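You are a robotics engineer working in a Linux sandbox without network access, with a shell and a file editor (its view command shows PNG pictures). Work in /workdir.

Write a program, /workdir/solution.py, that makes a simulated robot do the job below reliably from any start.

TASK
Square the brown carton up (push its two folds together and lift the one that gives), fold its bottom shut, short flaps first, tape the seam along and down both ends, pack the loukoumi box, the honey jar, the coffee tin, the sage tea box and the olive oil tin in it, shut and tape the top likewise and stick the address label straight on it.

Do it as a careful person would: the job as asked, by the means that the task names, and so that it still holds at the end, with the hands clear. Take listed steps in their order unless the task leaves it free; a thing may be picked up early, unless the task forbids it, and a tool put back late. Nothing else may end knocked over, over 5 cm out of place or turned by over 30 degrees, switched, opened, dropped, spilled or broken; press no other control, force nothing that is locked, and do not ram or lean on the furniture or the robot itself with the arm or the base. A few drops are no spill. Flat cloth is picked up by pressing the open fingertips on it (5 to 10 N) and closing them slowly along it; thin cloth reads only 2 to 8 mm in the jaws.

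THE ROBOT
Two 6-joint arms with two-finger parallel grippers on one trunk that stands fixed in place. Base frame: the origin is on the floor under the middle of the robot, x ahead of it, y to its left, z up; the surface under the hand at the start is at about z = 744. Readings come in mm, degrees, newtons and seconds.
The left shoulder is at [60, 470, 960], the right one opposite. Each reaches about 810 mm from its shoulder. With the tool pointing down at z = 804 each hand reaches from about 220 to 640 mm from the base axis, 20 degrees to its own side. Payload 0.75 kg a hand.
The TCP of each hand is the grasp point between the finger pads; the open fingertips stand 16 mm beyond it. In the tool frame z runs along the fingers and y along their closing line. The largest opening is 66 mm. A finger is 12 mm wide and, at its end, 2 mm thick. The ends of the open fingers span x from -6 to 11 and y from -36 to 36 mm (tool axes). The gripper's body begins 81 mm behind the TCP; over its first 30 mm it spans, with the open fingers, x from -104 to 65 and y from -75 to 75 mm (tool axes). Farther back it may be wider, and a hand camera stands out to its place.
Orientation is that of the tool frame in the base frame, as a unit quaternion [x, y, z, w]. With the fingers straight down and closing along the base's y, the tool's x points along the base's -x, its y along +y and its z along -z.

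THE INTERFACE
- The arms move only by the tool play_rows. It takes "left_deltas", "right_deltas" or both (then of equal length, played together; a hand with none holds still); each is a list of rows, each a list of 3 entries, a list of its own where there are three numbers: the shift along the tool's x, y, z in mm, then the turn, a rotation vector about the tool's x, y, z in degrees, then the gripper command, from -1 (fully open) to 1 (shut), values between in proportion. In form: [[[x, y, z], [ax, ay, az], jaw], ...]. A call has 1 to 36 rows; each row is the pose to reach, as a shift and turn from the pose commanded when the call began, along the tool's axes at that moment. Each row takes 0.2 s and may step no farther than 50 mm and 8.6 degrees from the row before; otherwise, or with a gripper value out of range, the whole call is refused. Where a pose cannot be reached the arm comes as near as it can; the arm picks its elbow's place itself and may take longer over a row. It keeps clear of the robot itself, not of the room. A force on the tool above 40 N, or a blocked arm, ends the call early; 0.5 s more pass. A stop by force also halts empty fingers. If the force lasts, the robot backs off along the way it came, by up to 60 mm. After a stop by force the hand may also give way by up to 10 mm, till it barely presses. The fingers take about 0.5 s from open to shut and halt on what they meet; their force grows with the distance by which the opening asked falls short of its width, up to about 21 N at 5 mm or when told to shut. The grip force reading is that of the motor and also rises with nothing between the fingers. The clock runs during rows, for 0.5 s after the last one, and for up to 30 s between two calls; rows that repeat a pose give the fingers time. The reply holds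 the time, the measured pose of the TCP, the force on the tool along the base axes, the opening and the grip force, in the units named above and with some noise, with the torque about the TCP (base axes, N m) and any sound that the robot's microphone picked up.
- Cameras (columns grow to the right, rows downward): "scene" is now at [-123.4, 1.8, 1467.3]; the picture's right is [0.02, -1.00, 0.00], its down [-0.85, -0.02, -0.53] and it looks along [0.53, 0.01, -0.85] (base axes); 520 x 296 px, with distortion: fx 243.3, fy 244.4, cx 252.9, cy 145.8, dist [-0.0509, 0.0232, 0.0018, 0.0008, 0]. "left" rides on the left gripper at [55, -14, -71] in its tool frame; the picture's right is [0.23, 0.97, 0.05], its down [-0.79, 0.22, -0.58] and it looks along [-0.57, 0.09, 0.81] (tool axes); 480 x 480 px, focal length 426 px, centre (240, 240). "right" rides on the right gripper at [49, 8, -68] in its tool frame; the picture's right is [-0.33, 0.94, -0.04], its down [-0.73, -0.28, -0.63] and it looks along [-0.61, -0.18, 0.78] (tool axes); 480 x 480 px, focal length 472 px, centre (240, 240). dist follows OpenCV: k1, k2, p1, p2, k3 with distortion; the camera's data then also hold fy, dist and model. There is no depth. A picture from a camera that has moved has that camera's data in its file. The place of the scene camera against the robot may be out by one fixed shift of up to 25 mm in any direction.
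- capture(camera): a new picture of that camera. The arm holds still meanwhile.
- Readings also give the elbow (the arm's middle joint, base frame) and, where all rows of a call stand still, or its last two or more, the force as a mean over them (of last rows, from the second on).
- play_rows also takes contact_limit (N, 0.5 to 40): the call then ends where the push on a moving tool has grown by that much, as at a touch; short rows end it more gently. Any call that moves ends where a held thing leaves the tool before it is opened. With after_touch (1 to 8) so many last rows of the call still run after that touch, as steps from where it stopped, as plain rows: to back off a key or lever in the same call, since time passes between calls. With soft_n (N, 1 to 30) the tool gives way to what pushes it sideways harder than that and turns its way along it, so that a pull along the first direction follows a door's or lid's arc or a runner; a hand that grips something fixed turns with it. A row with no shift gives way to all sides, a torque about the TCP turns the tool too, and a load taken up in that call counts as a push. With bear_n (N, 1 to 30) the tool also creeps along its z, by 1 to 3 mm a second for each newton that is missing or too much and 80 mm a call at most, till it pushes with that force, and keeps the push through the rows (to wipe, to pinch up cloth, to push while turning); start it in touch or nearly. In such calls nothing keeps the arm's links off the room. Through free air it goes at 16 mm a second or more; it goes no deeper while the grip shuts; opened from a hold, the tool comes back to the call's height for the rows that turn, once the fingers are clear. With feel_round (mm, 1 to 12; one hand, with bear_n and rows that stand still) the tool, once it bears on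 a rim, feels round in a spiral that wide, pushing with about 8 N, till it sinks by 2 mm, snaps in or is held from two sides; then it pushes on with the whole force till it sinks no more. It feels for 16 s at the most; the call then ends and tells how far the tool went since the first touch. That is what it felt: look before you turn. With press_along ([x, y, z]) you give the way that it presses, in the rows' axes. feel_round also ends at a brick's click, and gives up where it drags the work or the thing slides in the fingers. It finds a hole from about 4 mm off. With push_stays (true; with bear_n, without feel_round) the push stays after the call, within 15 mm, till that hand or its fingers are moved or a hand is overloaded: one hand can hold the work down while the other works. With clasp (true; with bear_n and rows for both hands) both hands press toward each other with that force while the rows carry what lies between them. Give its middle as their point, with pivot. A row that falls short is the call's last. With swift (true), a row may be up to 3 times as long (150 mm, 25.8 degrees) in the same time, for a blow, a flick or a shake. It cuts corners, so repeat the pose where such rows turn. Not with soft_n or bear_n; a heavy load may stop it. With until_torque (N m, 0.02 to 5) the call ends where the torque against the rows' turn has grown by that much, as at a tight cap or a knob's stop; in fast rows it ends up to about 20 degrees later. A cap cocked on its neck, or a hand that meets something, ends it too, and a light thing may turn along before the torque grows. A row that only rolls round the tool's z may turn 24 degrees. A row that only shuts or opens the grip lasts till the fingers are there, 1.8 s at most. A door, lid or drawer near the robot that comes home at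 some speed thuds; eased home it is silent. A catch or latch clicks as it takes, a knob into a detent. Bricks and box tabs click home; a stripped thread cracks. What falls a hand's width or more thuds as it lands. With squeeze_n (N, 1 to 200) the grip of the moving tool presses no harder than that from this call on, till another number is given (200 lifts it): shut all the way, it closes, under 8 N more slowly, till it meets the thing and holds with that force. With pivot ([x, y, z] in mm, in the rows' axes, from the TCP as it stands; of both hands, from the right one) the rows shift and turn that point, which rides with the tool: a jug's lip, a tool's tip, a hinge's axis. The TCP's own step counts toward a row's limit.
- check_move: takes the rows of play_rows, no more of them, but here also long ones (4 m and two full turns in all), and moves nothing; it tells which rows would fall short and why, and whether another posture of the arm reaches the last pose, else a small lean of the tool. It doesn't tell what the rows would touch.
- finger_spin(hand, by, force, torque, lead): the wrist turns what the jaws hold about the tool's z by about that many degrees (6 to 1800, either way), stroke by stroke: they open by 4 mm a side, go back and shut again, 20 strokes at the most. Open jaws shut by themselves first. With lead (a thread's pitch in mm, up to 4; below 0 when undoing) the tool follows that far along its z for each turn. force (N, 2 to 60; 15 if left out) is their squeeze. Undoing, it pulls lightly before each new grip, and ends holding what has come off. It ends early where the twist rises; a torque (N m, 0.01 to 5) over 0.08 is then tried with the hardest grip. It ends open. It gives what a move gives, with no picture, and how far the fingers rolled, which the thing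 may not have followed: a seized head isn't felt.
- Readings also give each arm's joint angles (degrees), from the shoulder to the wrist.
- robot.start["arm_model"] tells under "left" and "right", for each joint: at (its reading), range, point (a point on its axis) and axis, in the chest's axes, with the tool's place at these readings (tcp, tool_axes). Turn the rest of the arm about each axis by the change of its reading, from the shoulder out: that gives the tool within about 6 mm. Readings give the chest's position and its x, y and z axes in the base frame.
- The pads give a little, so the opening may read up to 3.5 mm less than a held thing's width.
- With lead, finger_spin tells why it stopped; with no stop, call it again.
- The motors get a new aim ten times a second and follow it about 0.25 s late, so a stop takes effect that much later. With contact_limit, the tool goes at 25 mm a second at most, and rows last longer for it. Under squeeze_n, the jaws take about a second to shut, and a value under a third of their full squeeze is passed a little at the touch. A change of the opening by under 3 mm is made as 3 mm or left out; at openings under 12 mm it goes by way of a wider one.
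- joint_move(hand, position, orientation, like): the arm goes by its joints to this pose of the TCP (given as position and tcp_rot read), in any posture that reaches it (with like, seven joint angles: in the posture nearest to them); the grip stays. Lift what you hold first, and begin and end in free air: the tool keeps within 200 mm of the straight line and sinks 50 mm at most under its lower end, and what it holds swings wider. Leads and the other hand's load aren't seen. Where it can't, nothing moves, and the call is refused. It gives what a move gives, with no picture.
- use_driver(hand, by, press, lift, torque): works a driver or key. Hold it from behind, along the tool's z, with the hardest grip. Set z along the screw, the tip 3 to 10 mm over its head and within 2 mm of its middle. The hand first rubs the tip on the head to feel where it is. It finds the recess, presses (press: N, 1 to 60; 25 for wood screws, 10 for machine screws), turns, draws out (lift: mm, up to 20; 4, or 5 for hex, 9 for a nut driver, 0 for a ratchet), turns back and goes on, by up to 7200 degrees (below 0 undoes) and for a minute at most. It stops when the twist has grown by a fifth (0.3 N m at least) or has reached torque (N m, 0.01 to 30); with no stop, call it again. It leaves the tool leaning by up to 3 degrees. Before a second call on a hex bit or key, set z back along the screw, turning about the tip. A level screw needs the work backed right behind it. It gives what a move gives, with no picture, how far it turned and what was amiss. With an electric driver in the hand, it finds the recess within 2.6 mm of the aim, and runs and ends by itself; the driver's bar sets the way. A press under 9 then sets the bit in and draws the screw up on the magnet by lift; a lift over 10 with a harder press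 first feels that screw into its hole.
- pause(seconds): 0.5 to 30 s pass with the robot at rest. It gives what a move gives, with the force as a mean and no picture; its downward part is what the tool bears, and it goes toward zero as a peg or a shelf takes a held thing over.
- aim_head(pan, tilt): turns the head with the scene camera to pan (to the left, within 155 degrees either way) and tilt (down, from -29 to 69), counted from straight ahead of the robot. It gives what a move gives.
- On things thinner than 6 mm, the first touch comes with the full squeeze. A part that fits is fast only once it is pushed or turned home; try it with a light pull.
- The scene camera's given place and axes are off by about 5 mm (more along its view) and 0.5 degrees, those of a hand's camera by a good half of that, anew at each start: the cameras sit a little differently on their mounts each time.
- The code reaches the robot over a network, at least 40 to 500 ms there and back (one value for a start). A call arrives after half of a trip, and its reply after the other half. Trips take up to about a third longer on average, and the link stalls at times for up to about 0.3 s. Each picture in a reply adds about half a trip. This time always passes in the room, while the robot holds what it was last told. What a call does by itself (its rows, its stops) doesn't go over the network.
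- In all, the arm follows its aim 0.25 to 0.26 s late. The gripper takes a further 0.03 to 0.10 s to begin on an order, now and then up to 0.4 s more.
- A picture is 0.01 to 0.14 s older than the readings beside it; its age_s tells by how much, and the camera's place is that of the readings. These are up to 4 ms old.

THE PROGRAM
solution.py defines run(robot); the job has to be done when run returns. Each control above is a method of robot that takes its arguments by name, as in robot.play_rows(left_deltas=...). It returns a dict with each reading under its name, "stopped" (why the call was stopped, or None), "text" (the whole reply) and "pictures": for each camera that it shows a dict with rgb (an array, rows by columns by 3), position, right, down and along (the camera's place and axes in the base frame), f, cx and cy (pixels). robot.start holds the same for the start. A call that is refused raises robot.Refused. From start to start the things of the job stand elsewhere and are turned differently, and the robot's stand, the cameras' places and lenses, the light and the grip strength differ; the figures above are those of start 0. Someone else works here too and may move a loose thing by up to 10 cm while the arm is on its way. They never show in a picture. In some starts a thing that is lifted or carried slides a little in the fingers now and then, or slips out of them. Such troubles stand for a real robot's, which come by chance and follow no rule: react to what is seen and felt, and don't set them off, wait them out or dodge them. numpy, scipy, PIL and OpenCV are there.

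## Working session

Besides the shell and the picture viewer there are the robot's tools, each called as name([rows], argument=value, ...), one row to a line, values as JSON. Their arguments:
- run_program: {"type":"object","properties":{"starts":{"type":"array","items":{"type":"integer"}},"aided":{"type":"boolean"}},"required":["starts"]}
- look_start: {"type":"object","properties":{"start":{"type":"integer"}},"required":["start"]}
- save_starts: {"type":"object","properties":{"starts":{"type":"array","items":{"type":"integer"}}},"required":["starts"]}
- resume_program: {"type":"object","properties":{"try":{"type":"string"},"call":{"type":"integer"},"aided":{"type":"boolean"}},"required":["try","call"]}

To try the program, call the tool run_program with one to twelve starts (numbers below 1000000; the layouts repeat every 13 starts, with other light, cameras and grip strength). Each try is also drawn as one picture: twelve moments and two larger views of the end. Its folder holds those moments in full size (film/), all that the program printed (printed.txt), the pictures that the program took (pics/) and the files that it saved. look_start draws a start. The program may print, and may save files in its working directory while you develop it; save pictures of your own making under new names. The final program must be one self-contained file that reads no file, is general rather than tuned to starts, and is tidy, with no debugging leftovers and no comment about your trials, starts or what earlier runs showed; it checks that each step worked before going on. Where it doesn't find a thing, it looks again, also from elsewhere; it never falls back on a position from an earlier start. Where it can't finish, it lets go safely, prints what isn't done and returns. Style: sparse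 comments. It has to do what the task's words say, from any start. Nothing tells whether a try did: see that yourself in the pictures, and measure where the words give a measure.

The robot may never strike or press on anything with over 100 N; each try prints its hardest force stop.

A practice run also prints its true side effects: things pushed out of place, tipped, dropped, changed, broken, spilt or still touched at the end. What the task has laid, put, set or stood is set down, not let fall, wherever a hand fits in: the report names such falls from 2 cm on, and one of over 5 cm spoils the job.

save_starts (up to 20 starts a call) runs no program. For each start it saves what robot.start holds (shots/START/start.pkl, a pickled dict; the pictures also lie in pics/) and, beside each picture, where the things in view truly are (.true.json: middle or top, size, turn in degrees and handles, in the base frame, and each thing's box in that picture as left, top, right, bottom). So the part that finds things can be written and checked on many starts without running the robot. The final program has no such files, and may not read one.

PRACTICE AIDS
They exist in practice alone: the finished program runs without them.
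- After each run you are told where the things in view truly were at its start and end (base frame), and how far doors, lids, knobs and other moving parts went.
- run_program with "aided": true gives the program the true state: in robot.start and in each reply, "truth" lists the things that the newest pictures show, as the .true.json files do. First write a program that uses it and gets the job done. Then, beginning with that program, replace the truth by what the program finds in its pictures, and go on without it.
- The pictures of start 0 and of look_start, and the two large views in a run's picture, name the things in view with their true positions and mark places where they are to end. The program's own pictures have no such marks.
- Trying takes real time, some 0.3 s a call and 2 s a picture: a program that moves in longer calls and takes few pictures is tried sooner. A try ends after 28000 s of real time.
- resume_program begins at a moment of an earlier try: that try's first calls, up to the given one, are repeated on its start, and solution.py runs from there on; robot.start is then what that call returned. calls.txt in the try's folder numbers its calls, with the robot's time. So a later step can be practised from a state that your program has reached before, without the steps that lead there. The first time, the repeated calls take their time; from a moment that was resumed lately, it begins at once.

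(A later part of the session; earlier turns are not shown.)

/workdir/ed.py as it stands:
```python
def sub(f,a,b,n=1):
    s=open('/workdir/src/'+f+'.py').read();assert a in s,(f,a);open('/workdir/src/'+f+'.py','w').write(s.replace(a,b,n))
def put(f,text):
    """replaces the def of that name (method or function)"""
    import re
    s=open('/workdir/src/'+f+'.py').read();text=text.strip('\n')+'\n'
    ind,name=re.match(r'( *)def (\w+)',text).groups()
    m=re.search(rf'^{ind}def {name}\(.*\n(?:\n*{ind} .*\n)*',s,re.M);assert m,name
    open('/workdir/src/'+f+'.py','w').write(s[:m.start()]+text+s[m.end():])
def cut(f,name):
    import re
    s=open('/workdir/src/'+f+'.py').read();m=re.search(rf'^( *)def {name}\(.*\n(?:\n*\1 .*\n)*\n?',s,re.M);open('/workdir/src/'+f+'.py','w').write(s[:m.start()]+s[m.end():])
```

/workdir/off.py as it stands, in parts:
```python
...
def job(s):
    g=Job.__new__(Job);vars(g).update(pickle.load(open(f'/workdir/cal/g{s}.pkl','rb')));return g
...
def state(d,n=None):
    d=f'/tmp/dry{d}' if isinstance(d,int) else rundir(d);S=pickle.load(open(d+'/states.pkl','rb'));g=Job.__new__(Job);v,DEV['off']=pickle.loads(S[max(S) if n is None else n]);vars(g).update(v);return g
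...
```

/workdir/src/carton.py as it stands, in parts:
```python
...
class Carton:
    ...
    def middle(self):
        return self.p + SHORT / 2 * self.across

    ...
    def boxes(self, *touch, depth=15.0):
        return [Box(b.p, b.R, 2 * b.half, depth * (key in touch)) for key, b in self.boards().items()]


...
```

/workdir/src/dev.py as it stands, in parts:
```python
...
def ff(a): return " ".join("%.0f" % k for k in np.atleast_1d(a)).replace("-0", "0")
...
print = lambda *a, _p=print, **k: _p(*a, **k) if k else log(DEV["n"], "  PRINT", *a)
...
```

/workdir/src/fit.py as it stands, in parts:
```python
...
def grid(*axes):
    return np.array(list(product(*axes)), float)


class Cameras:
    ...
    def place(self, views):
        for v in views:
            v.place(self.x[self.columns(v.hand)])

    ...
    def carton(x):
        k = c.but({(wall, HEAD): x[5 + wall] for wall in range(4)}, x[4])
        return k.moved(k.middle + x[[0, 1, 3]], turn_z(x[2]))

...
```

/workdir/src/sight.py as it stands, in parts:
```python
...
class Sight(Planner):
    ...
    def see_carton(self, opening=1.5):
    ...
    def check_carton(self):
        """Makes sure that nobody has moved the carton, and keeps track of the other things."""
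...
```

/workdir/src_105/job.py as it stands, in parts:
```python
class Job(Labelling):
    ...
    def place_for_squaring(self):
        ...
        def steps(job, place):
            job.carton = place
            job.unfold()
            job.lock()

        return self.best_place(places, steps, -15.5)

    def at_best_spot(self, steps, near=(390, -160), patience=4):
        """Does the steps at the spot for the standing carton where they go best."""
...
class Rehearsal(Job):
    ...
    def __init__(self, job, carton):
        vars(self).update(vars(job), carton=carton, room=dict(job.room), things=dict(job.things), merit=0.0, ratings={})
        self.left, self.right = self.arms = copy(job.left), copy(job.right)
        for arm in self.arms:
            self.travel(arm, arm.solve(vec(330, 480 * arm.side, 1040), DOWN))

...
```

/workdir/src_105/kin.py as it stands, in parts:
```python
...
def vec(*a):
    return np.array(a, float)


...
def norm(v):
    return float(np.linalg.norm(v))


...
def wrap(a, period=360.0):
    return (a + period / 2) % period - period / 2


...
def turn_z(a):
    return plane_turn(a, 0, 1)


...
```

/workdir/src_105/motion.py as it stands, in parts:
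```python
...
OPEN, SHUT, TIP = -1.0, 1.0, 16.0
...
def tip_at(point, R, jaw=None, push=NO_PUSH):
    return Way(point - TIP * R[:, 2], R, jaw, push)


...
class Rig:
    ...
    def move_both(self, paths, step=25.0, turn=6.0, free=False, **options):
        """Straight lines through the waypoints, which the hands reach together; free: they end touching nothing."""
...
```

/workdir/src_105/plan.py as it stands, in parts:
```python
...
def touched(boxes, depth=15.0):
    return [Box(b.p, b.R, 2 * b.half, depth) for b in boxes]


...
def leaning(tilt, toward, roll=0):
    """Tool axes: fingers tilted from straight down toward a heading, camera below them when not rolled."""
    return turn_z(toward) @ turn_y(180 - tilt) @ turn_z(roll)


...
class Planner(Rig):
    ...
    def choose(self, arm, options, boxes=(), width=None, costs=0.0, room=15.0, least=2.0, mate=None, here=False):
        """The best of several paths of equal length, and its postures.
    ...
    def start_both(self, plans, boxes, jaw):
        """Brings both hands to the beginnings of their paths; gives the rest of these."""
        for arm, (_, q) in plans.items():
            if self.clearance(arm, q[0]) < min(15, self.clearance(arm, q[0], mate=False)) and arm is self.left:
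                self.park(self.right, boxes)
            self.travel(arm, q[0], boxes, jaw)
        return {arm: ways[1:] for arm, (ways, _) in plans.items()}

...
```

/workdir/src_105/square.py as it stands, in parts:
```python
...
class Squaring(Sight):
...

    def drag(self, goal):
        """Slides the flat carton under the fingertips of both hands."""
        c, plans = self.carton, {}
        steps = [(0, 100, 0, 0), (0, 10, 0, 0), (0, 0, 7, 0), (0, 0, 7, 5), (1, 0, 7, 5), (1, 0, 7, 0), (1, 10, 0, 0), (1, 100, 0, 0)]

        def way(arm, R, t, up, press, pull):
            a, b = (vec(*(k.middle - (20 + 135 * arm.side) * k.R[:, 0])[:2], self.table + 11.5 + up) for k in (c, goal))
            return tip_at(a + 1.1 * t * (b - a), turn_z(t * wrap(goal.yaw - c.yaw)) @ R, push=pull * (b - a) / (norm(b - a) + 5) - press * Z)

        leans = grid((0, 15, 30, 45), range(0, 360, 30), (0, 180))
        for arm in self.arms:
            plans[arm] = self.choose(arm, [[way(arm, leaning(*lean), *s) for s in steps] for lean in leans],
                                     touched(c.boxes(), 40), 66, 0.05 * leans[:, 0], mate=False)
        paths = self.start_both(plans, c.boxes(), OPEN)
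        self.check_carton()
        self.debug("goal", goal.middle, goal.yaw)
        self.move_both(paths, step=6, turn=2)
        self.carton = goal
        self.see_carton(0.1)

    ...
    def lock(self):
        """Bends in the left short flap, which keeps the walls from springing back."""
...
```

run_program(starts=[175,181,177,179,170,174], aided=true)

```text
start 175: the program ran to its end; ended at 1522 s after 657 calls; force stops 0; side effects: none; picture: runs/108_start175/film.png
truly, at the start (base frame, mm): brown carton middle [312.0, -180.0, 733.0], turned -110.0 degrees; loukoumi box middle [293.0, 139.0, 747.0], turned 126.0 degrees; brown carton inside top [270.0, -165.0, 815.0], turned -110.0 degrees; honey jar middle [382.0, 77.0, 762.0], turned 154.0 degrees; coffee tin middle [436.0, 216.0, 765.0], turned 58.0 degrees; sage tea box middle [415.0, 337.0, 764.0], turned 27.0 degrees; olive oil tin middle [314.0, 350.0, 765.0], turned -105.0 degrees; address label middle [579.0, 48.0, 806.0], turned -64.0 degrees; brown carton left bottom flap middle [244.0, -113.0, 740.0], turned to 0.0 degrees (shut 90.0, open 0.0); brown carton left wall middle [326.0, -142.0, 740.0], turned to 2.0 degrees (shut 90.0, open 0.0); brown carton front bottom flap middle [226.0, -149.0, 733.0], turned to 0.0 degrees (shut 90.0, open 0.0); brown carton left top flap middle [408.0, -172.0, 740.0], turned to 0.0 degrees (shut 90.0, open 0.0); brown carton front top flap middle [398.0, -211.0, 733.0], turned to 0.0 degrees (shut 90.0, open 0.0); label feeder middle [602.0, 59.0, 769.0], turned -64.0 degrees; brown carton back bottom flap middle [172.0, -300.0, 742.0], turned to 0.0 degrees (shut 90.0, open 0.0); brown carton back wall middle [258.0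, -330.0, 742.0], turned to 178.0 degrees (shut 90.0, open 0.0)
truly, at the end (base frame, mm): address label middle [321.0, -177.0, 836.0], turned 174.0 degrees; red tape gun middle [404.0, -586.0, 760.0], turned 6.0 degrees; brown carton right wall middle [350.0, -296.0, 784.0], turned to 89.5 degrees (shut 90.0, open 0.0); brown carton back top flap middle [319.0, -172.0, 834.0], turned to 90.3 degrees (shut 90.0, open 0.0); brown carton front top flap middle [401.0, -177.0, 834.0], turned to 90.2 degrees (shut 90.0, open 0.0); notched rail middle [497.0, 717.0, 764.0], turned -10.0 degrees; brown carton back wall middle [278.0, -168.0, 784.0], turned to 90.5 degrees (shut 90.0, open 0.0); notched rail middle [519.0, 748.0, 764.0], turned -10.0 degrees; brown carton left top flap middle [367.0, -94.0, 830.0], turned to 90.0 degrees (shut 90.0, open 0.0); slotted rack middle [519.0, 748.0, 741.0], turned -10.0 degrees; wind shield middle [525.0, 783.0, 777.0], turned -10.0 degrees
truly, parts that move: brown carton left bottom flap turns from 90 (shut) to 0 (open) degrees: 0 at the start, 0 to 118 on the way, 89.7 at the end; brown carton left wall turns from 90 (shut) to 0 (open) degrees: 2 at the start, 2 to 98.4 on the way, 89.5 at the end; brown carton front bottom flap turns from 90 (shut) to 0 (open) degrees: 0 at the start, -4.8 to 90.3 on the way, 90 at the end; brown carton left top flap turns from 90 (shut) to 0 (open) degrees: 0 at the start, 0 to 99.2 on the way, 90 at the end; brown carton front top flap turns from 90 (shut) to 0 (open) degrees: 0 at the start, -4 to 90.3 on the way, 90.2 at the end; brown carton back bottom flap turns from 90 (shut) to 0 (open) degrees: 0 at the start, -12.3 to 90.3 on the way, 90 at the end; brown carton back wall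 turns from 90 (shut) to 0 (open) degrees: 178 at the start, 81.6 to 178 on the way, 90.5 at the end; brown carton back top flap turns from 90 (shut) to 0 (open) degrees: 0 at the start, -11 to 90.3 on the way, 90.3 at the end

start 181: the program ran to its end; ended at 1519 s after 697 calls; force stops 0; side effects: none; picture: runs/108_start181/film.png
truly, at the start (base frame, mm): brown carton middle [449.0, -65.0, 738.0], turned -79.0 degrees; loukoumi box middle [324.0, 170.0, 754.0], turned -137.0 degrees; brown carton inside top [405.0, -74.0, 820.0], turned -79.0 degrees; honey jar middle [502.0, 301.0, 768.0], turned -70.0 degrees; coffee tin middle [301.0, 335.0, 771.0], turned -174.0 degrees; sage tea box middle [430.0, 264.0, 772.0], turned -172.0 degrees; olive oil tin middle [426.0, 142.0, 771.0], turned 178.0 degrees; address label middle [566.0, 154.0, 812.0], turned -87.0 degrees; brown carton left bottom flap middle [355.0, -43.0, 745.0], turned to 0.0 degrees (shut 90.0, open 0.0); brown carton front bottom flap middle [359.0, -83.0, 738.0], turned to 0.0 degrees (shut 90.0, open 0.0); brown carton left wall middle [441.0, -26.0, 745.0], turned to 2.0 degrees (shut 90.0, open 0.0); brown carton back bottom flap middle [391.0, -240.0, 748.0], turned to 0.0 degrees (shut 90.0, open 0.0); brown carton left top flap middle [527.0, -9.0, 745.0], turned to 0.0 degrees (shut 90.0, open 0.0); brown carton back wall middle [480.0, -222.0, 748.0], turned to 178.0 degrees (shut 90.0, open 0.0); label feeder middle [592.0, 156.0, 774.0], turned -87.0 degrees; brown carton front top flap middle [538.0, -47.0, 738.0], turned to 0.0 degrees (shut 90.0, open 0.0)
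truly, at the end (base frame, mm): address label middle [427.0, -149.0, 841.0], turned 177.0 degrees; notched rail middle [351.0, 726.0, 768.0], turned 10.0 degrees; red tape gun middle [577.0, -541.0, 765.0], turned 52.0 degrees; brown carton back top flap middle [424.0, -152.0, 839.0], turned to 90.2 degrees (shut 90.0, open 0.0); notched rail middle [371.0, 776.0, 768.0], turned 10.0 degrees; slotted rack middle [345.0, 760.0, 746.0], turned 10.0 degrees; brown carton back wall middle [384.0, -149.0, 789.0], turned to 92.4 degrees (shut 90.0, open 0.0); brown carton front top flap middle [507.0, -150.0, 839.0], turned to 90.2 degrees (shut 90.0, open 0.0)
truly, parts that move: brown carton left bottom flap turns from 90 (shut) to 0 (open) degrees: 0 at the start, 0 to 120.1 on the way, 89.7 at the end; brown carton front bottom flap turns from 90 (shut) to 0 (open) degrees: 0 at the start, -3.8 to 90.3 on the way, 90 at the end; brown carton left wall turns from 90 (shut) to 0 (open) degrees: 2 at the start, 2 to 100.5 on the way, 87.6 at the end; brown carton back bottom flap turns from 90 (shut) to 0 (open) degrees: 0 at the start, -2.7 to 90.3 on the way, 90 at the end; brown carton left top flap turns from 90 (shut) to 0 (open) degrees: 0 at the start, 0 to 99.6 on the way, 89.9 at the end; brown carton back wall turns from 90 (shut) to 0 (open) degrees: 178 at the start, 79.5 to 178 on the way, 92.4 at the end; brown carton front top flap turns from 90 (shut) to 0 (open) degrees: 0 at the start, -0.4 to 90.3 on the way, 90.2 at the end; brown carton back top flap turns from 90 (shut) to 0 (open) degrees: 0 at the start, -1.9 to 90.3 on the way, 90.2 at the end

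start 177: the program ran to its end; ended at 1833 s after 718 calls; force stops 1, the hardest at 49 N; side effects: none; picture: runs/108_start177/film.png
truly, at the start (base frame, mm): brown carton middle [445.0, -183.0, 733.0], turned -87.0 degrees; loukoumi box middle [338.0, 90.0, 748.0], turned -1.0 degrees; brown carton inside top [401.0, -185.0, 814.0], turned -87.0 degrees; honey jar middle [553.0, 243.0, 764.0], turned 12.0 degrees; coffee tin middle [425.0, 229.0, 766.0], turned 162.0 degrees; sage tea box middle [333.0, 235.0, 766.0], turned -49.0 degrees; olive oil tin middle [420.0, 41.0, 766.0], turned 59.0 degrees; address label middle [539.0, 100.0, 806.0], turned -82.0 degrees; brown carton left bottom flap middle [356.0, -147.0, 739.0], turned to 0.0 degrees (shut 90.0, open 0.0); brown carton front bottom flap middle [354.0, -187.0, 733.0], turned to 0.0 degrees (shut 90.0, open 0.0); brown carton left wall middle [444.0, -143.0, 739.0], turned to 2.0 degrees (shut 90.0, open 0.0); brown carton left top flap middle [531.0, -139.0, 739.0], turned to 0.0 degrees (shut 90.0, open 0.0); label feeder middle [565.0, 104.0, 768.0], turned -82.0 degrees; brown carton front top flap middle [537.0, -179.0, 733.0], turned to 0.0 degrees (shut 90.0, open 0.0); brown carton back bottom flap middle [362.0, -347.0, 742.0], turned to 0.0 degrees (shut 90.0, open 0.0); brown carton back wall middle [453.0, -343.0, 742.0], turned to 178.0 degrees (shut 90.0, open 0.0)
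truly, at the end (base frame, mm): brown carton middle [474.0, -152.0, 783.0], turned -95.0 degrees; address label middle [356.0, -144.0, 836.0], turned 175.0 degrees; red tape gun middle [358.0, -636.0, 760.0], turned 7.0 degrees; notched rail middle [533.0, 657.0, 764.0], turned -5.0 degrees; brown carton back top flap middle [351.0, -141.0, 834.0], turned to 90.2 degrees (shut 90.0, open 0.0); brown carton front top flap middle [434.0, -148.0, 834.0], turned to 90.2 degrees (shut 90.0, open 0.0); notched rail middle [536.0, 693.0, 764.0], turned -5.0 degrees; wind shield middle [540.0, 729.0, 778.0], turned -5.0 degrees; slotted rack middle [536.0, 693.0, 741.0], turned -5.0 degrees; brown carton back wall middle [311.0, -137.0, 783.0], turned to 90.3 degrees (shut 90.0, open 0.0)
truly, parts that move: brown carton left bottom flap turns from 90 (shut) to 0 (open) degrees: 0 at the start, 0 to 118.7 on the way, 89.9 at the end; brown carton front bottom flap turns from 90 (shut) to 0 (open) degrees: 0 at the start, -4.9 to 90.3 on the way, 90 at the end; brown carton left wall turns from 90 (shut) to 0 (open) degrees: 2 at the start, 2 to 98.4 on the way, 89.7 at the end; brown carton left top flap turns from 90 (shut) to 0 (open) degrees: 0 at the start, 0 to 99.4 on the way, 90 at the end; brown carton front top flap turns from 90 (shut) to 0 (open) degrees: 0 at the start, -0.4 to 90.3 on the way, 90.2 at the end; brown carton back bottom flap turns from 90 (shut) to 0 (open) degrees: 0 at the start, -12.7 to 90.3 on the way, 90.2 at the end; brown carton back wall turns from 90 (shut) to 0 (open) degrees: 178 at the start, 81.6 to 178 on the way, 90.3 at the end; brown carton back top flap turns from 90 (shut) to 0 (open) degrees: 0 at the start, -10.5 to 90.3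 on the way, 90.2 at the end

start 179: the program ran to its end; ended at 346 s after 116 calls; force stops 0; side effects: none; picture: runs/108_start179/film.png
truly, at the start (base frame, mm): brown carton middle [498.0, -147.0, 745.0], turned -95.0 degrees; loukoumi box middle [347.0, 160.0, 761.0], turned 122.0 degrees; brown carton inside top [454.0, -144.0, 827.0], turned -95.0 degrees; honey jar middle [489.0, 50.0, 773.0], turned -56.0 degrees; coffee tin middle [473.0, 127.0, 780.0], turned 110.0 degrees; sage tea box middle [418.0, 274.0, 780.0], turned 180.0 degrees; olive oil tin middle [611.0, 225.0, 780.0], turned -10.0 degrees; address label middle [663.0, 129.0, 818.0], turned -106.0 degrees; brown carton left bottom flap middle [415.0, -100.0, 752.0], turned to 0.0 degrees (shut 90.0, open 0.0); brown carton front bottom flap middle [407.0, -139.0, 745.0], turned to 0.0 degrees (shut 90.0, open 0.0); brown carton left wall middle [502.0, -107.0, 752.0], turned to 2.0 degrees (shut 90.0, open 0.0); brown carton back bottom flap middle [393.0, -299.0, 754.0], turned to 0.0 degrees (shut 90.0, open 0.0); brown carton left top flap middle [589.0, -115.0, 752.0], turned to 0.0 degrees (shut 90.0, open 0.0); brown carton back wall middle [484.0, -307.0, 754.0], turned to 178.0 degrees (shut 90.0, open 0.0); brown carton front top flap middle [589.0, -155.0, 745.0], turned to 0.0 degrees (shut 90.0, open 0.0); brown carton back top flap middle [575.0, -315.0, 754.0], turned to 0.0 degrees (shut 90.0, open 0.0)
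truly, at the end (base frame, mm): loukoumi box middle [347.0, 160.0, 761.0], turned 122.0 degrees; brown carton inside top [454.0, -144.0, 827.0], turned -95.0 degrees; honey jar middle [489.0, 50.0, 773.0], turned -56.0 degrees; coffee tin middle [473.0, 127.0, 780.0], turned 110.0 degrees; sage tea box middle [418.0, 274.0, 780.0], turned 180.0 degrees; olive oil tin middle [611.0, 225.0, 780.0], turned -10.0 degrees; address label middle [663.0, 129.0, 818.0], turned -106.0 degrees; brown carton right bottom flap middle [394.0, -339.0, 748.0], turned to -0.0 degrees (shut 90.0, open 0.0); brown carton back bottom flap middle [393.0, -299.0, 754.0], turned to 0.0 degrees (shut 90.0, open 0.0); brown carton right wall middle [481.0, -347.0, 748.0], turned to 2.0 degrees (shut 90.0, open 0.0); notched rail middle [383.0, 711.0, 777.0], turned -26.0 degrees; brown carton back wall middle [484.0, -307.0, 754.0], turned to 178.0 degrees (shut 90.0, open 0.0); notched rail middle [400.0, 744.0, 777.0], turned -26.0 degrees; red tape gun middle [574.0, -521.0, 772.0], turned -11.0 degrees; brown carton right top flap middle [568.0, -354.0, 748.0], turned to -0.0 degrees (shut 90.0, open 0.0); slotted rack middle [400.0, 744.0, 753.0], turned -26.0 degrees
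truly, parts that move: brown carton left bottom flap turns from 90 (shut) to 0 (open) degrees: 0 at the start, 0 to 0 on the way, 0 at the end; brown carton front bottom flap turns from 90 (shut) to 0 (open) degrees: 0 at the start, 0 to 0 on the way, 0 at the end; brown carton left wall turns from 90 (shut) to 0 (open) degrees: 2 at the start, 2 to 2 on the way, 2 at the end; brown carton back bottom flap turns from 90 (shut) to 0 (open) degrees: 0 at the start, 0 to 0 on the way, 0 at the end; brown carton left top flap turns from 90 (shut) to 0 (open) degrees: 0 at the start, 0 to 0 on the way, 0 at the end; brown carton back wall turns from 90 (shut) to 0 (open) degrees: 178 at the start, 178 to 178 on the way, 178 at the end; brown carton front top flap turns from 90 (shut) to 0 (open) degrees: 0 at the start, 0 to 0 on the way, 0 at the end; brown carton back top flap turns from 90 (shut) to 0 (open) degrees: 0 at the start, 0 to 0 on the way, 0 at the end

start 170: the program ran to its end; ended at 1736 s after 692 calls; force stops 0; side effects: none; picture: runs/108_start170/film.png
truly, at the start (base frame, mm): brown carton middle [457.0, -129.0, 734.0], turned -91.0 degrees; loukoumi box middle [330.0, 147.0, 750.0], turned -108.0 degrees; brown carton inside top [412.0, -129.0, 816.0], turned -91.0 degrees; honey jar middle [419.0, 130.0, 764.0], turned -179.0 degrees; coffee tin middle [550.0, 115.0, 766.0], turned -69.0 degrees; sage tea box middle [400.0, 317.0, 768.0], turned -157.0 degrees; olive oil tin middle [270.0, 275.0, 766.0], turned 2.0 degrees; address label middle [519.0, 220.0, 808.0], turned -86.0 degrees; brown carton left bottom flap middle [370.0, -88.0, 741.0], turned to 0.0 degrees (shut 90.0, open 0.0); brown carton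 front bottom flap middle [365.0, -128.0, 734.0], turned to 0.0 degrees (shut 90.0, open 0.0); label feeder middle [545.0, 222.0, 770.0], turned -86.0 degrees; brown carton left wall middle [458.0, -89.0, 741.0], turned to 2.0 degrees (shut 90.0, open 0.0); brown carton back bottom flap middle [363.0, -288.0, 744.0], turned to 0.0 degrees (shut 90.0, open 0.0); brown carton back wall middle [454.0, -289.0, 744.0], turned to 178.0 degrees (shut 90.0, open 0.0); brown carton left top flap middle [545.0, -91.0, 741.0], turned to 0.0 degrees (shut 90.0, open 0.0); brown carton front top flap middle [548.0, -131.0, 734.0], turned to 0.0 degrees (shut 90.0, open 0.0)
truly, at the end (base frame, mm): address label middle [358.0, -146.0, 837.0], turned 175.0 degrees; red tape gun middle [489.0, -537.0, 761.0], turned -32.0 degrees; notched rail middle [350.0, 729.0, 767.0], turned -42.0 degrees; notched rail middle [375.0, 757.0, 767.0], turned -42.0 degrees; brown carton back top flap middle [354.0, -144.0, 835.0], turned to 90.2 degrees (shut 90.0, open 0.0); brown carton front top flap middle [436.0, -150.0, 835.0], turned to 90.1 degrees (shut 90.0, open 0.0); wind shield middle [401.0, 785.0, 782.0], turned -42.0 degrees; slotted rack middle [375.0, 757.0, 743.0], turned -42.0 degrees; brown carton back wall middle [313.0, -141.0, 785.0], turned to 90.4 degrees (shut 90.0, open 0.0); label feeder middle [545.0, 222.0, 770.0], turned -86.0 degrees
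truly, parts that move: brown carton left bottom flap turns from 90 (shut) to 0 (open) degrees: 0 at the start, 0 to 116 on the way, 89.7 at the end; brown carton front bottom flap turns from 90 (shut) to 0 (open) degrees: 0 at the start, -4 to 90.3 on the way, 90 at the end; brown carton left wall turns from 90 (shut) to 0 (open) degrees: 2 at the start, 2 to 95.8 on the way, 89.6 at the end; brown carton back bottom flap turns from 90 (shut) to 0 (open) degrees: 0 at the start, -11.4 to 90.3 on the way, 90 at the end; brown carton back wall turns from 90 (shut) to 0 (open) degrees: 178 at the start, 84.2 to 178 on the way, 90.4 at the end; brown carton left top flap turns from 90 (shut) to 0 (open) degrees: 0 at the start, 0 to 98.8 on the way, 89.9 at the end; brown carton front top flap turns from 90 (shut) to 0 (open) degrees: 0 at the start, -1.5 to 90.3 on the way, 90.1 at the end; brown carton back top flap turns from 90 (shut) to 0 (open) degrees: 0 at the start, -10.4 to 90.3 on the way, 90.2 at the end

start 174: the program ran to its end; ended at 317 s after 106 calls; force stops 0; side effects: none; picture: runs/108_start174/film.png
truly, at the start (base frame, mm): brown carton middle [494.0, -184.0, 741.0], turned -95.0 degrees; loukoumi box middle [431.0, 92.0, 755.0], turned 173.0 degrees; brown carton inside top [450.0, -179.0, 823.0], turned -95.0 degrees; honey jar middle [307.0, 100.0, 772.0], turned -133.0 degrees; coffee tin middle [357.0, 285.0, 777.0], turned 4.0 degrees; sage tea box middle [567.0, 227.0, 773.0], turned -168.0 degrees; olive oil tin middle [439.0, 173.0, 777.0], turned -158.0 degrees; address label middle [575.0, 116.0, 815.0], turned -103.0 degrees; brown carton left bottom flap middle [411.0, -135.0, 748.0], turned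 to 0.0 degrees (shut 90.0, open 0.0); brown carton front bottom flap middle [403.0, -175.0, 741.0], turned to 0.0 degrees (shut 90.0, open 0.0); brown carton left wall middle [498.0, -144.0, 748.0], turned to 2.0 degrees (shut 90.0, open 0.0); brown carton back bottom flap middle [388.0, -334.0, 751.0], turned to 0.0 degrees (shut 90.0, open 0.0); brown carton left top flap middle [585.0, -152.0, 748.0], turned to 0.0 degrees (shut 90.0, open 0.0); brown carton back wall middle [479.0, -343.0, 751.0], turned to 178.0 degrees (shut 90.0, open 0.0); label feeder middle [600.0, 110.0, 777.0], turned -103.0 degrees; brown carton front top flap middle [585.0, -192.0, 741.0], turned to 0.0 degrees (shut 90.0, open 0.0)
truly, at the end (base frame, mm): brown carton middle [494.0, -184.0, 741.0], turned -95.0 degrees; loukoumi box middle [431.0, 92.0, 755.0], turned 173.0 degrees; brown carton inside top [450.0, -179.0, 823.0], turned -95.0 degrees; honey jar middle [307.0, 100.0, 772.0], turned -133.0 degrees; coffee tin middle [357.0, 285.0, 777.0], turned 4.0 degrees; sage tea box middle [567.0, 227.0, 773.0], turned -168.0 degrees; olive oil tin middle [439.0, 173.0, 777.0], turned -158.0 degrees; address label middle [575.0, 116.0, 815.0], turned -103.0 degrees; notched rail middle [394.0, 622.0, 773.0], turned -43.0 degrees; brown carton right bottom flap middle [388.0, -374.0, 744.0], turned to -0.0 degrees (shut 90.0, open 0.0); notched rail middle [419.0, 649.0, 773.0], turned -43.0 degrees; brown carton back bottom flap middle [388.0, -334.0, 751.0], turned to 0.0 degrees (shut 90.0, open 0.0); wind shield middle [443.0, 675.0, 787.0], turned -43.0 degrees; slotted rack middle [419.0, 649.0, 749.0], turned -43.0 degrees; brown carton back wall middle [479.0, -343.0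, 751.0], turned to 178.0 degrees (shut 90.0, open 0.0); red tape gun middle [529.0, -574.0, 768.0], turned 8.0 degrees
truly, parts that move: brown carton left bottom flap turns from 90 (shut) to 0 (open) degrees: 0 at the start, 0 to 0 on the way, 0 at the end; brown carton front bottom flap turns from 90 (shut) to 0 (open) degrees: 0 at the start, 0 to 0 on the way, 0 at the end; brown carton left wall turns from 90 (shut) to 0 (open) degrees: 2 at the start, 2 to 2 on the way, 2 at the end; brown carton back bottom flap turns from 90 (shut) to 0 (open) degrees: 0 at the start, 0 to 0 on the way, 0 at the end; brown carton left top flap turns from 90 (shut) to 0 (open) degrees: 0 at the start, 0 to 0 on the way, 0 at the end; brown carton back wall turns from 90 (shut) to 0 (open) degrees: 178 at the start, 178 to 178 on the way, 178 at the end; brown carton front top flap turns from 90 (shut) to 0 (open) degrees: 0 at the start, 0 to 0 on the way, 0 at the end; brown carton back top flap turns from 90 (shut) to 0 (open) degrees: 0 at the start, 0 to 0 on the way, 0 at the end
```

```bash
cd /workdir && ./after
```

```text
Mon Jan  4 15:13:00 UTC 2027
108
--- 170 (layout 1)
87 TROUBLE unfold the carton's folds do not give
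== 339 seek loukoumi box 1027s
== 359 seek honey jar 1083s
== 392 seek coffee tin 1158s
== 425 seek sage tea box 1240s
== 458 seek olive oil tin 1321s
 dbg label 83 135 0 3 0 4
 dbg label 87 149 -1 0 0 0
== 692 end 2127s
--- 174 (layout 5)
61 TROUBLE drag no room for the left hand (-inf mm)
70 TROUBLE drag no room for the left hand (-inf mm)
79 TROUBLE drag no room for the left hand (-inf mm)
88 TROUBLE drag no room for the left hand (-inf mm)
97 TROUBLE drag no room for the left hand (-inf mm)
106 TROUBLE drag no room for the left hand (-inf mm)
FAIL attempt > square_up > drag > choose <run_path>.Trouble: no room for the left hand (-inf mm)
--- 175 (layout 6)
== 298 seek loukoumi box 885s
== 332 seek honey jar 965s
== 352 seek coffee tin 1008s
== 385 seek sage tea box 1090s
== 418 seek olive oil tin 1166s
 dbg label 91 138 2 5 0 2
 dbg label 94 163 -1 -4 -1 0
== 657 end 1943s
--- 177 (layout 8)
== 299 seek loukoumi box 938s
323 TROUBLE confirm the loukoumi box has moved
== 336 seek loukoumi box 1023s
== 381 seek honey jar 1135s
== 414 seek coffee tin 1215s
== 447 seek sage tea box 1295s
== 480 seek olive oil tin 1378s
538 TROUBLE fold_flaps the arm was stopped in row 5 (right hand): the force on the tool passed its limit at 49 N (the readings are
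== 632 seek red tape gun 1929s
 dbg label 89 163 -1 0 0 5
 dbg label 94 171 0 -2 0 0
== 718 end 2224s
--- 179 (layout 10)
61 TROUBLE drag no room for the left hand (2 mm)
72 TROUBLE drag no room for the left hand (2 mm)
83 TROUBLE drag no room for the left hand (2 mm)
94 TROUBLE drag no room for the left hand (2 mm)
105 TROUBLE drag no room for the left hand (2 mm)
116 TROUBLE drag no room for the left hand (2 mm)
FAIL attempt > square_up > drag > choose <run_path>.Trouble: no room for the left hand (2 mm)
--- 181 (layout 12)
== 302 seek loukoumi box 842s
== 336 seek honey jar 922s
== 369 seek coffee tin 993s
== 402 seek sage tea box 1069s
== 435 seek olive oil tin 1138s
 dbg label 66 127 0 2 0 4
 dbg label 93 159 0 -1 0 0
== 697 end 1998s
   in lou(79 21) y75 t0 z8 sag(11 36) y-90 t0 z4 oli(-58 39) y-57 t0 z8
   in lou(76 16) y74 t0 z4 sag(12 36) y89 t0 z1 oli(-58 34) y-58 t0 z4
   in lou(76 19) y74 t0 z7 sag(13 35) y89 t0 z4 oli(-57 37) y-54 t0 z7
   in lou(76 17) y73 t0 z6 sag(10 30) y-90 t0 z2 oli(-57 32) y-53 t0 z6
```

```bash
cd /workdir && cat src/shut.py; ./lr 108:177 515 545 150; ./lr 108:170 72 90 150
```

```text
# ---------------------------------------------------------------- shutting

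def pliers(c, wall, flip, splay, angle, roll, gape, push, inset=48, rise=0, dip=8):
    """One finger lies on a short flap, inset from a long wall; as the hand rolls, the other draws that wall's flap in."""
    crease, _, way, out = c.flap(RIGHT, HEAD, angle)
    inward, outside = -c.R[:, 0], c.wall(wall)[2]
    yields = c.stand > 100 and wall == BACK and 0 < angle < 70
    radius = min(66, (43 - 5 * (wall == FRONT) + 14 * yields) / max(sind(angle), 0.1))
    at = crease + (80 - inset) * np.sign(c.across @ outside) * c.across + radius * way + 2 * out + rise * Z
    R = frame(inward, x=flip * Z)
    outer = np.sign(R[:, 1] @ outside)
    edge = unit(R @ vec(.35 * flip, splay * outer, 1))
    R = rot(np.cross(edge, inward), np.degrees(np.arccos(edge @ inward))) @ R
    R = rot(np.cross(Z, inward), dip) @ rot(np.cross(outside, Z), roll) @ R
    return Way(at - R @ vec(2 - 6 * flip, -outer * (gape / 2 + 2), TIP), R, jaw_for(gape), 3 * yields * inward - push * Z)


FOLDING = (-40, 0, 36, 64, 80, 98)


class Shutting(Packing):
    def fold_left_flap(self):
        """One open finger folds the flap down and keeps it there, while the other sets its wall square."""
        c = self.carton
        square, loose = c.but(opening=90), c.stand > 100
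        square = square.moved(square.middle + c.wall(BACK)[0] - square.wall(BACK)[0])

        def on(angle, tilt, skew, roll):
            crease, along, way, out = square.flap(LEFT, HEAD, angle)
            R = leaning(tilt, c.yaw + skew, roll)
            upper = np.sign(R[2, 1]) * R[:, 1]
            radius = np.interp(angle, FOLDING[:3], (65, 50, 38) if loose else (65, 60, 58))
            if angle > 45:
                radius = (68 * upper @ c.R[:, 0] - 8 + 6 * loose) / sind(angle)
            return tip_at(crease + 38 * along + radius * way + 2 * out - 35 * upper, R, OPEN,
                          2 * (angle > 0) * c.R[:, 0] - max(angle - 54, 0) / 4 * Z)

        options = [[on(angle, *lean) for angle in FOLDING] for lean in product((38, 45, 52), (-20, -10, 0, 10, 20), (90, -90))]
        boxes = [c.boxes()] + [square.but({(LEFT, HEAD): angle}).boxes(LEFT, (LEFT, HEAD), depth=45) for angle in FOLDING[1:]]
        boxes[-1] += [square.but({(BACK, HEAD): angle}).boards()[BACK, HEAD] for angle in (30, 60, 85)]
        ways = self.approach(self.left, options, boxes, OPEN, room=8, least=-3)
        self.carton = square.but({(LEFT, HEAD): 90})
        self.move(self.left, *ways, step=8)
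        self.spy()

    def prop_and_fold(self):
        """The right fingertips keep the carton from sliding away as the left flap is folded."""
        c = self.carton
        p, _, out, *_ = c.wall(RIGHT)
        options = [[tip_at(p + away * out + up * Z, leaning(tilt, heading(-out), roll)) for away, up in ((40, 80), (30, 10), (9, 10))]
                   for tilt, roll in product((25, 40, 55), (0, 180))]
        ways = self.approach(self.right, options, c.boxes(RIGHT, depth=40), OPEN, room=8)
        self.check_carton()
        self.move(self.right, *ways, step=10)
        self.fold_left_flap()
        self.move(self.right, ways[0], back(ways[0], 20, 60))
        self.see_carton()

    def hold_back_flap(self):
        c, arm = self.carton, self.left
        angles = np.interp((0, 0.7, 1), (0, 1), (c.flaps[BACK, HEAD] - 35, 90))

        def on(angle, R):
            crease, along, way, out = c.flap(BACK, HEAD, angle)
            return tip_at(crease + 80 * along + 48 * way + 2 * out, R, SHUT, -12 * (angle == 90) * Z)

        options = [[on(angle, leaning(tilt, c.yaw + skew, roll)) for angle in angles]
                   for tilt, skew, roll in product((35, 45, 55, 64), range(-45, 61, 15), range(0, 360, 45))]
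        boxes = [c.boxes((BACK, HEAD), depth=45) for _ in angles]
        boxes[-1] += [c.but({(FRONT, HEAD): angle}).boards()[FRONT, HEAD] for angle in (30, 60, 85)]
        self.move(arm, *self.approach(arm, options, boxes, SHUT, room=8, least=-3), step=8)
        self.carton = c.but({(wall, HEAD): 90 for wall in (LEFT, RIGHT, BACK)})

    def fold_long_flap(self, wall):
        """The left hand keeps down what is folded, the right one draws the flap in."""
        c, arm = self.carton, self.right
        angles = FOLDING if wall == BACK else np.linspace(65, 98, 6)
        press = [(f, 10, 66, 12 * max(0, k - 2) / 3, 48, 0, min(8 + 0.3 * (98 - f), 29)) for k, f in enumerate(angles)]
        fold = [(98, *s) for s in ((50, 66, 14), (85, 66, 14), (88, 48, 14), (88, 32, 14), (88, 32, 14), (70, 32, 7, 58, 4),
                                   (45, 42, 5, 84, 10, 15), (20, 62, 5, 112, 13, 25), (0, 66, 10, 118, 8, 33))]
        kinds = list(product((1, -1), (0.4, 0.25, 0.1)))
        options = [[pliers(c, wall, *kind, *s) for s in press + fold] for kind in kinds]
        ways = self.approach(arm, [[back(ways[0], 45)] + ways for ways in options], [c.boxes()] + [[]] * 15, OPEN,
                             costs=np.array([10 * (0.4 - splay) for _, splay in kinds]))
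        self.check_carton()
        self.move(arm, ways[0], step=9, free=True)
        self.move(arm, *ways[1:6], step=8)
        self.spy()
        self.move(arm, *ways[6:], step=6, turn=5)
        self.spy()
        self.carton = c.but({(w, HEAD): 90 for w in (LEFT, RIGHT, wall)})

    def fold_flaps(self):
        left, right = self.arms
        if self.carton.flaps[BACK, HEAD] < 30:
            if self.carton.flaps[LEFT, HEAD] < 85:
                self.prop_and_fold()
            self.fold_long_flap(BACK)
            self.move(left, back(left.aim, 10, 5), back(left.aim, 25, 55), step=10)
            self.hold_back_flap()
            self.move(right, back(right.aim, 0, 20), back(right.aim, 70, 20), step=14)
        else:
            self.hold_back_flap()
        self.see_carton()
        self.fold_long_flap(FRONT)
        self.move_both({arm: [back(arm.aim, 0, 20), back(arm.aim, 20, 85)] for arm in self.arms}, step=12)
        self.carton = self.carton.folded(52, 86, 52)
        self.see_carton()
 C 516 (388 -176 784) y-92 t0 o91 H[-1 1 2 90] 0.85/342 err (-2 -1 0) y-0.2 o0 H[0 1 1 -14]
 chose r 0 of 6 score -4.3 gap 48.7 tilt 42 toward 120 [15 28 107 45 67 69]
517 r p [462 -365 924] e [-1.8 -0.3 -0.9] F [-10 1 -0] w 65.9
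 dbg still 86 227 0 0 0
519 r p [450 -339 890] e [-1.8 -0.9 -1 ] F [2 -0 4] w 65.9
520 r p [451 -257 835] e [-2.4 -2.1 -4 ] F [-3 0 14] w 65.9
 spy 521 (391 -175 784) y-92 t0 o90 H[0 99 1 104] tips -107 -19 -27 | 67 -43 58 F -1 2 8 | -3 0 14
522 r p [392 -254 857] e [6.5 -5.5 0.5] F [-4 -4 6] w 62.1
523 r p [391 -249 854] e [5.9 3.1 13.8] F [-10 -4 27] w 64.7
 spy 524 (390 -175 784) y-92 t0 o90 H[0 90 90 104] tips -107 -19 -27 | 64 -58 -2 F -1 3 8 | -10 -4 27
525 l p [372 -44 893] e [-1 0.6 0.8] F [4 -6 -5] w 65.9
 chose l 38 of 256 score -5.8 gap 3.0 tilt 35 toward -77 [53 51 56 20 42 55]
526 l p [432 -87 878] e [-0.2 0.2 1.6] F [-11 15 2] w 0.0
527 l p [423 -85 849] e [0.5 2.3 -0.3] F [4 -4 17] w 0.0
528 r p [411 -293 915] e [1.9 -0.2 2.9] F [0 1 -6] w 66.0
 C 531 (389 -176 784) y-92 t0 o91 H[-1 90 90 90] 0.93/371 err (-2 -1 0) y-0.1 o0 H[0 0 0 0]
 chose r 0 of 6 score -4.9 gap 21.9 tilt 42 toward 56 [22 11 137 102 23 29]
532 r p [303 -288 890] e [0.2 -0.7 -0.6] F [2 -1 3] w 66.0
 dbg still 95 244 0 -1 0
534 r p [319 -256 861] e [1.3 -0.9 -1.6] F [-4 -2 1] w 66.0
535 r p [314 -258 837] e [-3.4 -1.3 -3.1] F [-4 -2 14] w 65.4
 spy 536 (391 -175 784) y-92 t0 o90 H[0 99 90 90] tips -82 -52 32 | 72 -45 -70 F 3 -3 15 | -4 -2 14
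537 r p [381 -250 857] e [-4.7 2.3 -0 ] F [3 -2 3] w 62.8
538 !! stopped in row 5 (right hand):  at 49 N
538 r p [383 -246 855] e [-2.8 9.5 13.9] F [-6 -2 5] w 65.8
538 TROUBLE fold_flaps the arm was stopped in row 5 (right hand):  at 49 N
== 538 let_go 1579s
539 l p [425 -86 850] e [2.2 1.4 0.3] F [2 -1 5] w 0.0
540 l p [425 -88 853] e [1.9 -0.9 3.3] F [0 -2 14] w 10.1
541 l p [416 -59 940] e [-0.2 1.1 1 ] F [13 -16 -2] w 12.0
542 r p [383 -246 855] e [0.7 0.3 0.6] F [4 0 4] w 66.0
543 r p [383 -246 855] e [0.7 0.2 0.6] F [4 -0 3] w 66.0
544 r p [370 -266 955] e [-0.9 -0.3 -0 ] F [1 2 -6] w 65.8
 chose l 0 of 1 score -0.6 gap 169.7 tilt 0 toward -180 [-2 -17 112 0 85 -2]
545 l p [331 482 1040] e [1.1 2 0.4] F [8 0 2] w 65.8
 chose r 0 of 1 score -0.9 gap 167.7 tilt 0 toward -180 [-2 -16 111 0 85 -2]
 dbg still 94 283 1 0 0
73 l p [485 50 768] e [-0.1 2 -4 ] F [-6 6 3] w 2.8
73 r p [478 -393 770] e [0.1 0.3 -1.1] F [-6 1 5] w 10.4
74 l p [486 48 758] e [1.4 -0.3 2.4] F [-9 7 4] w 2.8
74 r p [481 -394 756] e [2.6 -0.6 0.6] F [-2 -0 4] w 10.4
75 l p [487 47 757] e [2.7 -1.1 3.1] F [-7 6 4] w 2.8
75 r p [481 -394 754] e [2.4 -0.8 0.9] F [-4 -1 5] w 10.4
76 l p [487 48 755] e [2.1 -0.8 3.7] F [-11 8 4] w 2.8
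76 r p [480 -394 751] e [1.5 -0.7 0.6] F [-6 0 4] w 10.4
77 l p [487 48 753] e [2.8 -1 3.7] F [-12 9 4] w 2.8
77 r p [479 -394 750] e [1.2 -0.7 1 ] F [-6 1 4] w 10.4
78 l p [487 48 751] e [2.4 -0.9 3.7] F [-12 10 4] w 2.8
78 r p [480 -394 749] e [1.5 -0.8 2.1] F [-10 -1 10] w 10.0
79 l p [488 47 750] e [3 -1.3 4.1] F [-11 10 4] w 2.8
79 r p [480 -394 749] e [1.5 -1 3.8] F [-14 -2 16] w 9.6
80 l p [488 47 750] e [3.3 -1.7 6.2] F [-10 9 8] w 3.1
80 r p [480 -394 749] e [1.6 -1.3 5.8] F [-15 -1 18] w 9.3
81 l p [489 47 750] e [3.8 -1.9 8.1] F [-12 11 9] w 3.2
 dbg table 84 71 57 37 17 1 2 2 2 67 49 26 10 1 -2 -2 -2
82 l p [488 43 751] e [3.2 0.8 3 ] F [-12 10 3] w 2.8
82 r p [481 -385 750] e [2.6 -1 1.4] F [2 -0 1] w 10.4
83 l p [490 41 752] e [5.2 -0.9 4 ] F [-2 7 5] w 3.0
83 r p [487 -369 845] e [8.6 -18.4 4 ] F [2 -10 -4] w 9.2
 C 85 (491 -184 761) y-89 t0 o18 H[0 0 0 0] 0.38/214 0.45/201 err (31 -24 -26) y0.8 o16 H[0 nan 0 0]
86 l p [484 52 831] e [-0.3 -2.4 2.3] F [0 -2 -7] w 40.4
86 r p [473 -401 830] e [0.1 -1.4 0.5] F [-0 0 -8] w 40.0
87 l p [483 53 849] e [-1.5 -2.1 3.1] F [0 -2 -6] w 40.4
87 r p [476 -401 847] e [3 -0.8 1.5] F [-1 1 -7] w 40.0
87 TROUBLE unfold the carton's folds do not give
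== 87 let_go 228s
88 l p [485 52 852] e [0.5 -2.9 6.6] F [7 -6 -5] w 52.4
89 l p [484 52 862] e [-1 -2.8 2.7] F [0 -2 -7] w 52.4
90 r p [475 -401 847] e [2.5 -0.5 1.7] F [1 -0 -6] w 52.0
 chose l 0 of 1 score -0.6 gap 167.0 tilt 0 toward -180 [-2 -17 111 0 85 -2]
```

```bash
cd /workdir && python3 - <<'E'
from ed import *
sub('shut','(20, 62, 5, 112, 13, 25), (0, 66, 10, 118, 8, 33)','(20, 62, 5, 112, 15, 25), (0, 66, 10, 118, 17, 33)')
sub('job','things=dict(job.things), merit=0.0, ratings={})','things=dict(job.things), moved=set(),\n                          merit=0.0, ratings={})')
put('square','''    def drag(self, goal):
        """Slides the flat carton under the fingertips of both hands."""
        paths = self.start_both(self.plan_drag(goal), self.carton.boxes(), OPEN)
        self.check_carton()
        self.debug("goal", goal.middle, goal.yaw)
        self.move_both(paths, step=6, turn=2)
        self.carton = goal
        self.see_carton(0.1)
''')
sub('square','    def drag(self, goal):','''    def plan_drag(self, goal):
        c = self.carton
        steps = [(0, 100, 0, 0), (0, 10, 0, 0), (0, 0, 7, 0), (0, 0, 7, 5), (1, 0, 7, 5), (1, 0, 7, 0), (1, 10, 0, 0), (1, 100, 0, 0)]

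        def path(arm, n, *lean):
            a, b = (vec(*(k.middle + k.R @ vec(-20 - 135 * arm.side, n, 0))[:2], self.table + 11.5) for k in (c, goal))
            R = [turn_z(t * wrap(goal.yaw - c.yaw)) @ leaning(*lean) for t in (0, 1)]
            return [tip_at(a + 1.1 * t * (b - a) + up * Z, R[t], push=pull * (b - a) / (norm(b - a) + 5) - press * Z)
                    for t, up, press, pull in steps]

        kinds = grid((0, -35, -90), (0, 20, 40, 55), range(0, 360, 30), (0, 180))
        return {arm: self.choose(arm, [path(arm, *kind) for kind in kinds], touched(c.boxes(), 40), 66,
                                 kinds @ [-0.03, 0.05, 0, 0], least=-2, mate=False) for arm in self.arms}

    def drag(self, goal):''')
sub('job','''            job.lock()

        return''','''            job.lock()
            if not np.allclose(place.p, c.p):
                self.plan_drag(place)

        return''')
E
cat > t1.py <<'E'
from off import *
import time
R=['108:174','108:179','108:170','108:175','108:177','108:181','101:48','101:50','101:46','101:43','101:39','103:162','101:51']
for s in map(int,sys.argv[1:]):
  for g in (state(R[s],61),job(s)):
    t=time.time();c=g.carton
    try:
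        k=g.place_for_squaring();m=g.rating[0];o=''
        if not np.allclose(k.p,c.p):
            P=g.plan_drag(k);o=' '.join('n%.0f t%.0f'%((w[2].p-c.middle)@c.R[:,1],np.degrees(np.arccos(-w[2].R[2,2]))) for w,q in P.values())
        print(R[s],ff(c.middle[:2]),ff(c.yaw),'->',ff((k.middle-c.middle)[:2]),ff(k.yaw),'m%.0f'%m,o,'%.0fs'%(time.time()-t),end=' || ')
    except Trouble as e: print(R[s],e,end=' || ')
  print()
E
./par t1.py
```

```text
Traceback (most recent call last):
  File "/workdir/t1.py", line 8, in <module>
    k=g.place_for_squaring();m=g.rating[0];o=''
  File "<string>", line 69, in place_for_squaring
  File "<string>", line 38, in best_place
  File "<string>", line 64, in steps
  File "<string>", line 97, in unfold
  File "<string>", line 89, in feel_table
AttributeError: 'Rehearsal' object has no attribute 'debug'
Traceback (most recent call last):
  File "/workdir/t1.py", line 8, in <module>
    k=g.place_for_squaring();m=g.rating[0];o=''
  File "<string>", line 69, in place_for_squaring
  File "<string>", line 38, in best_place
  File "<string>", line 64, in steps
  File "<string>", line 97, in unfold
  File "<string>", line 89, in feel_table
AttributeError: 'Rehearsal' object has no attribute 'debug'
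```

```bash
cd /workdir && echo 'Job.debug=Job.spy=lambda *a:None' >> off.py; ./par t1.py
```

```text
108:174 486 -267 -96 -> -80 40 -93 m-18 n-91 t40 n-0 t0 6s || 108:174 478 -221 -81 -> 0 0 -81 m-14  1s || 
108:179 490 -227 -95 -> -40 20 -93 m-16 n-44 t40 n-0 t0 1s || 108:179 453 -209 -91 -> 0 40 -91 m-18 n-38 t20 n-0 t0 9s || 
108:170 452 -209 -91 -> 0 40 -91 m-18 n-38 t20 n0 t0 6s || 108:170 453 -271 -77 -> -40 40 -93 m-13 n-3 t40 n-0 t0 2s || 
108:175 295 -253 -109 -> 60 20 -102 m-16 n-39 t20 n4 t20 22s || 108:175 456 -266 -73 -> -60 20 -93 m-16 n-7 t40 n-0 t0 2s || 
108:177 450 -264 -87 -> -20 20 -84 m-18 n-44 t40 n-0 t0 9s || 108:177 385 -212 -96 -> 0 0 -96 m-11  2s || 
108:181 468 -144 -79 -> 0 0 -79 m-13  1s || 108:181 487 -267 -96 -> -60 40 -93 m-18 n-99 t40 n0 t0 3s || 
101:48 371 -229 -124 -> 20 20 -93 m-17 n-45 t40 n-0 t0 3s || 101:48 294 -253 -109 -> 60 20 -102 m-16 n-39 t20 n4 t20 24s || 
101:50 481 -145 -96 -> -20 -60 -93 m-14 n-38 t20 n0 t0 10s || 101:50 369 -279 -94 -> -20 0 -102 m-15 n-9 t40 n0 t0 19s || 
101:46 369 -279 -94 -> -20 0 -102 m-15 n-9 t40 n-0 t0 20s || 101:46 451 -263 -87 -> -20 20 -84 m-18 n-44 t40 n-0 t0 10s || 
101:43 384 -213 -96 -> 0 0 -96 m-12  2s || 101:43 371 -228 -124 -> 20 20 -93 m-18 n-45 t40 n0 t0 4s || 
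101:39 478 -221 -81 -> 0 0 -81 m-18  2s || 101:39 491 -225 -95 -> -40 20 -93 m-16 n-44 t40 n-0 t0 2s || 
103:162 294 -253 -109 -> 80 20 -102 m-16 n-39 t20 n4 t20 28s || 103:162 481 -144 -96 -> -20 -60 -93 m-13 n-38 t20 n-0 t0 8s || 
101:51 469 -144 -79 -> 0 0 -79 m-12  1s || 101:51 468 -144 -79 -> 0 0 -79 m-12  1s || 
```

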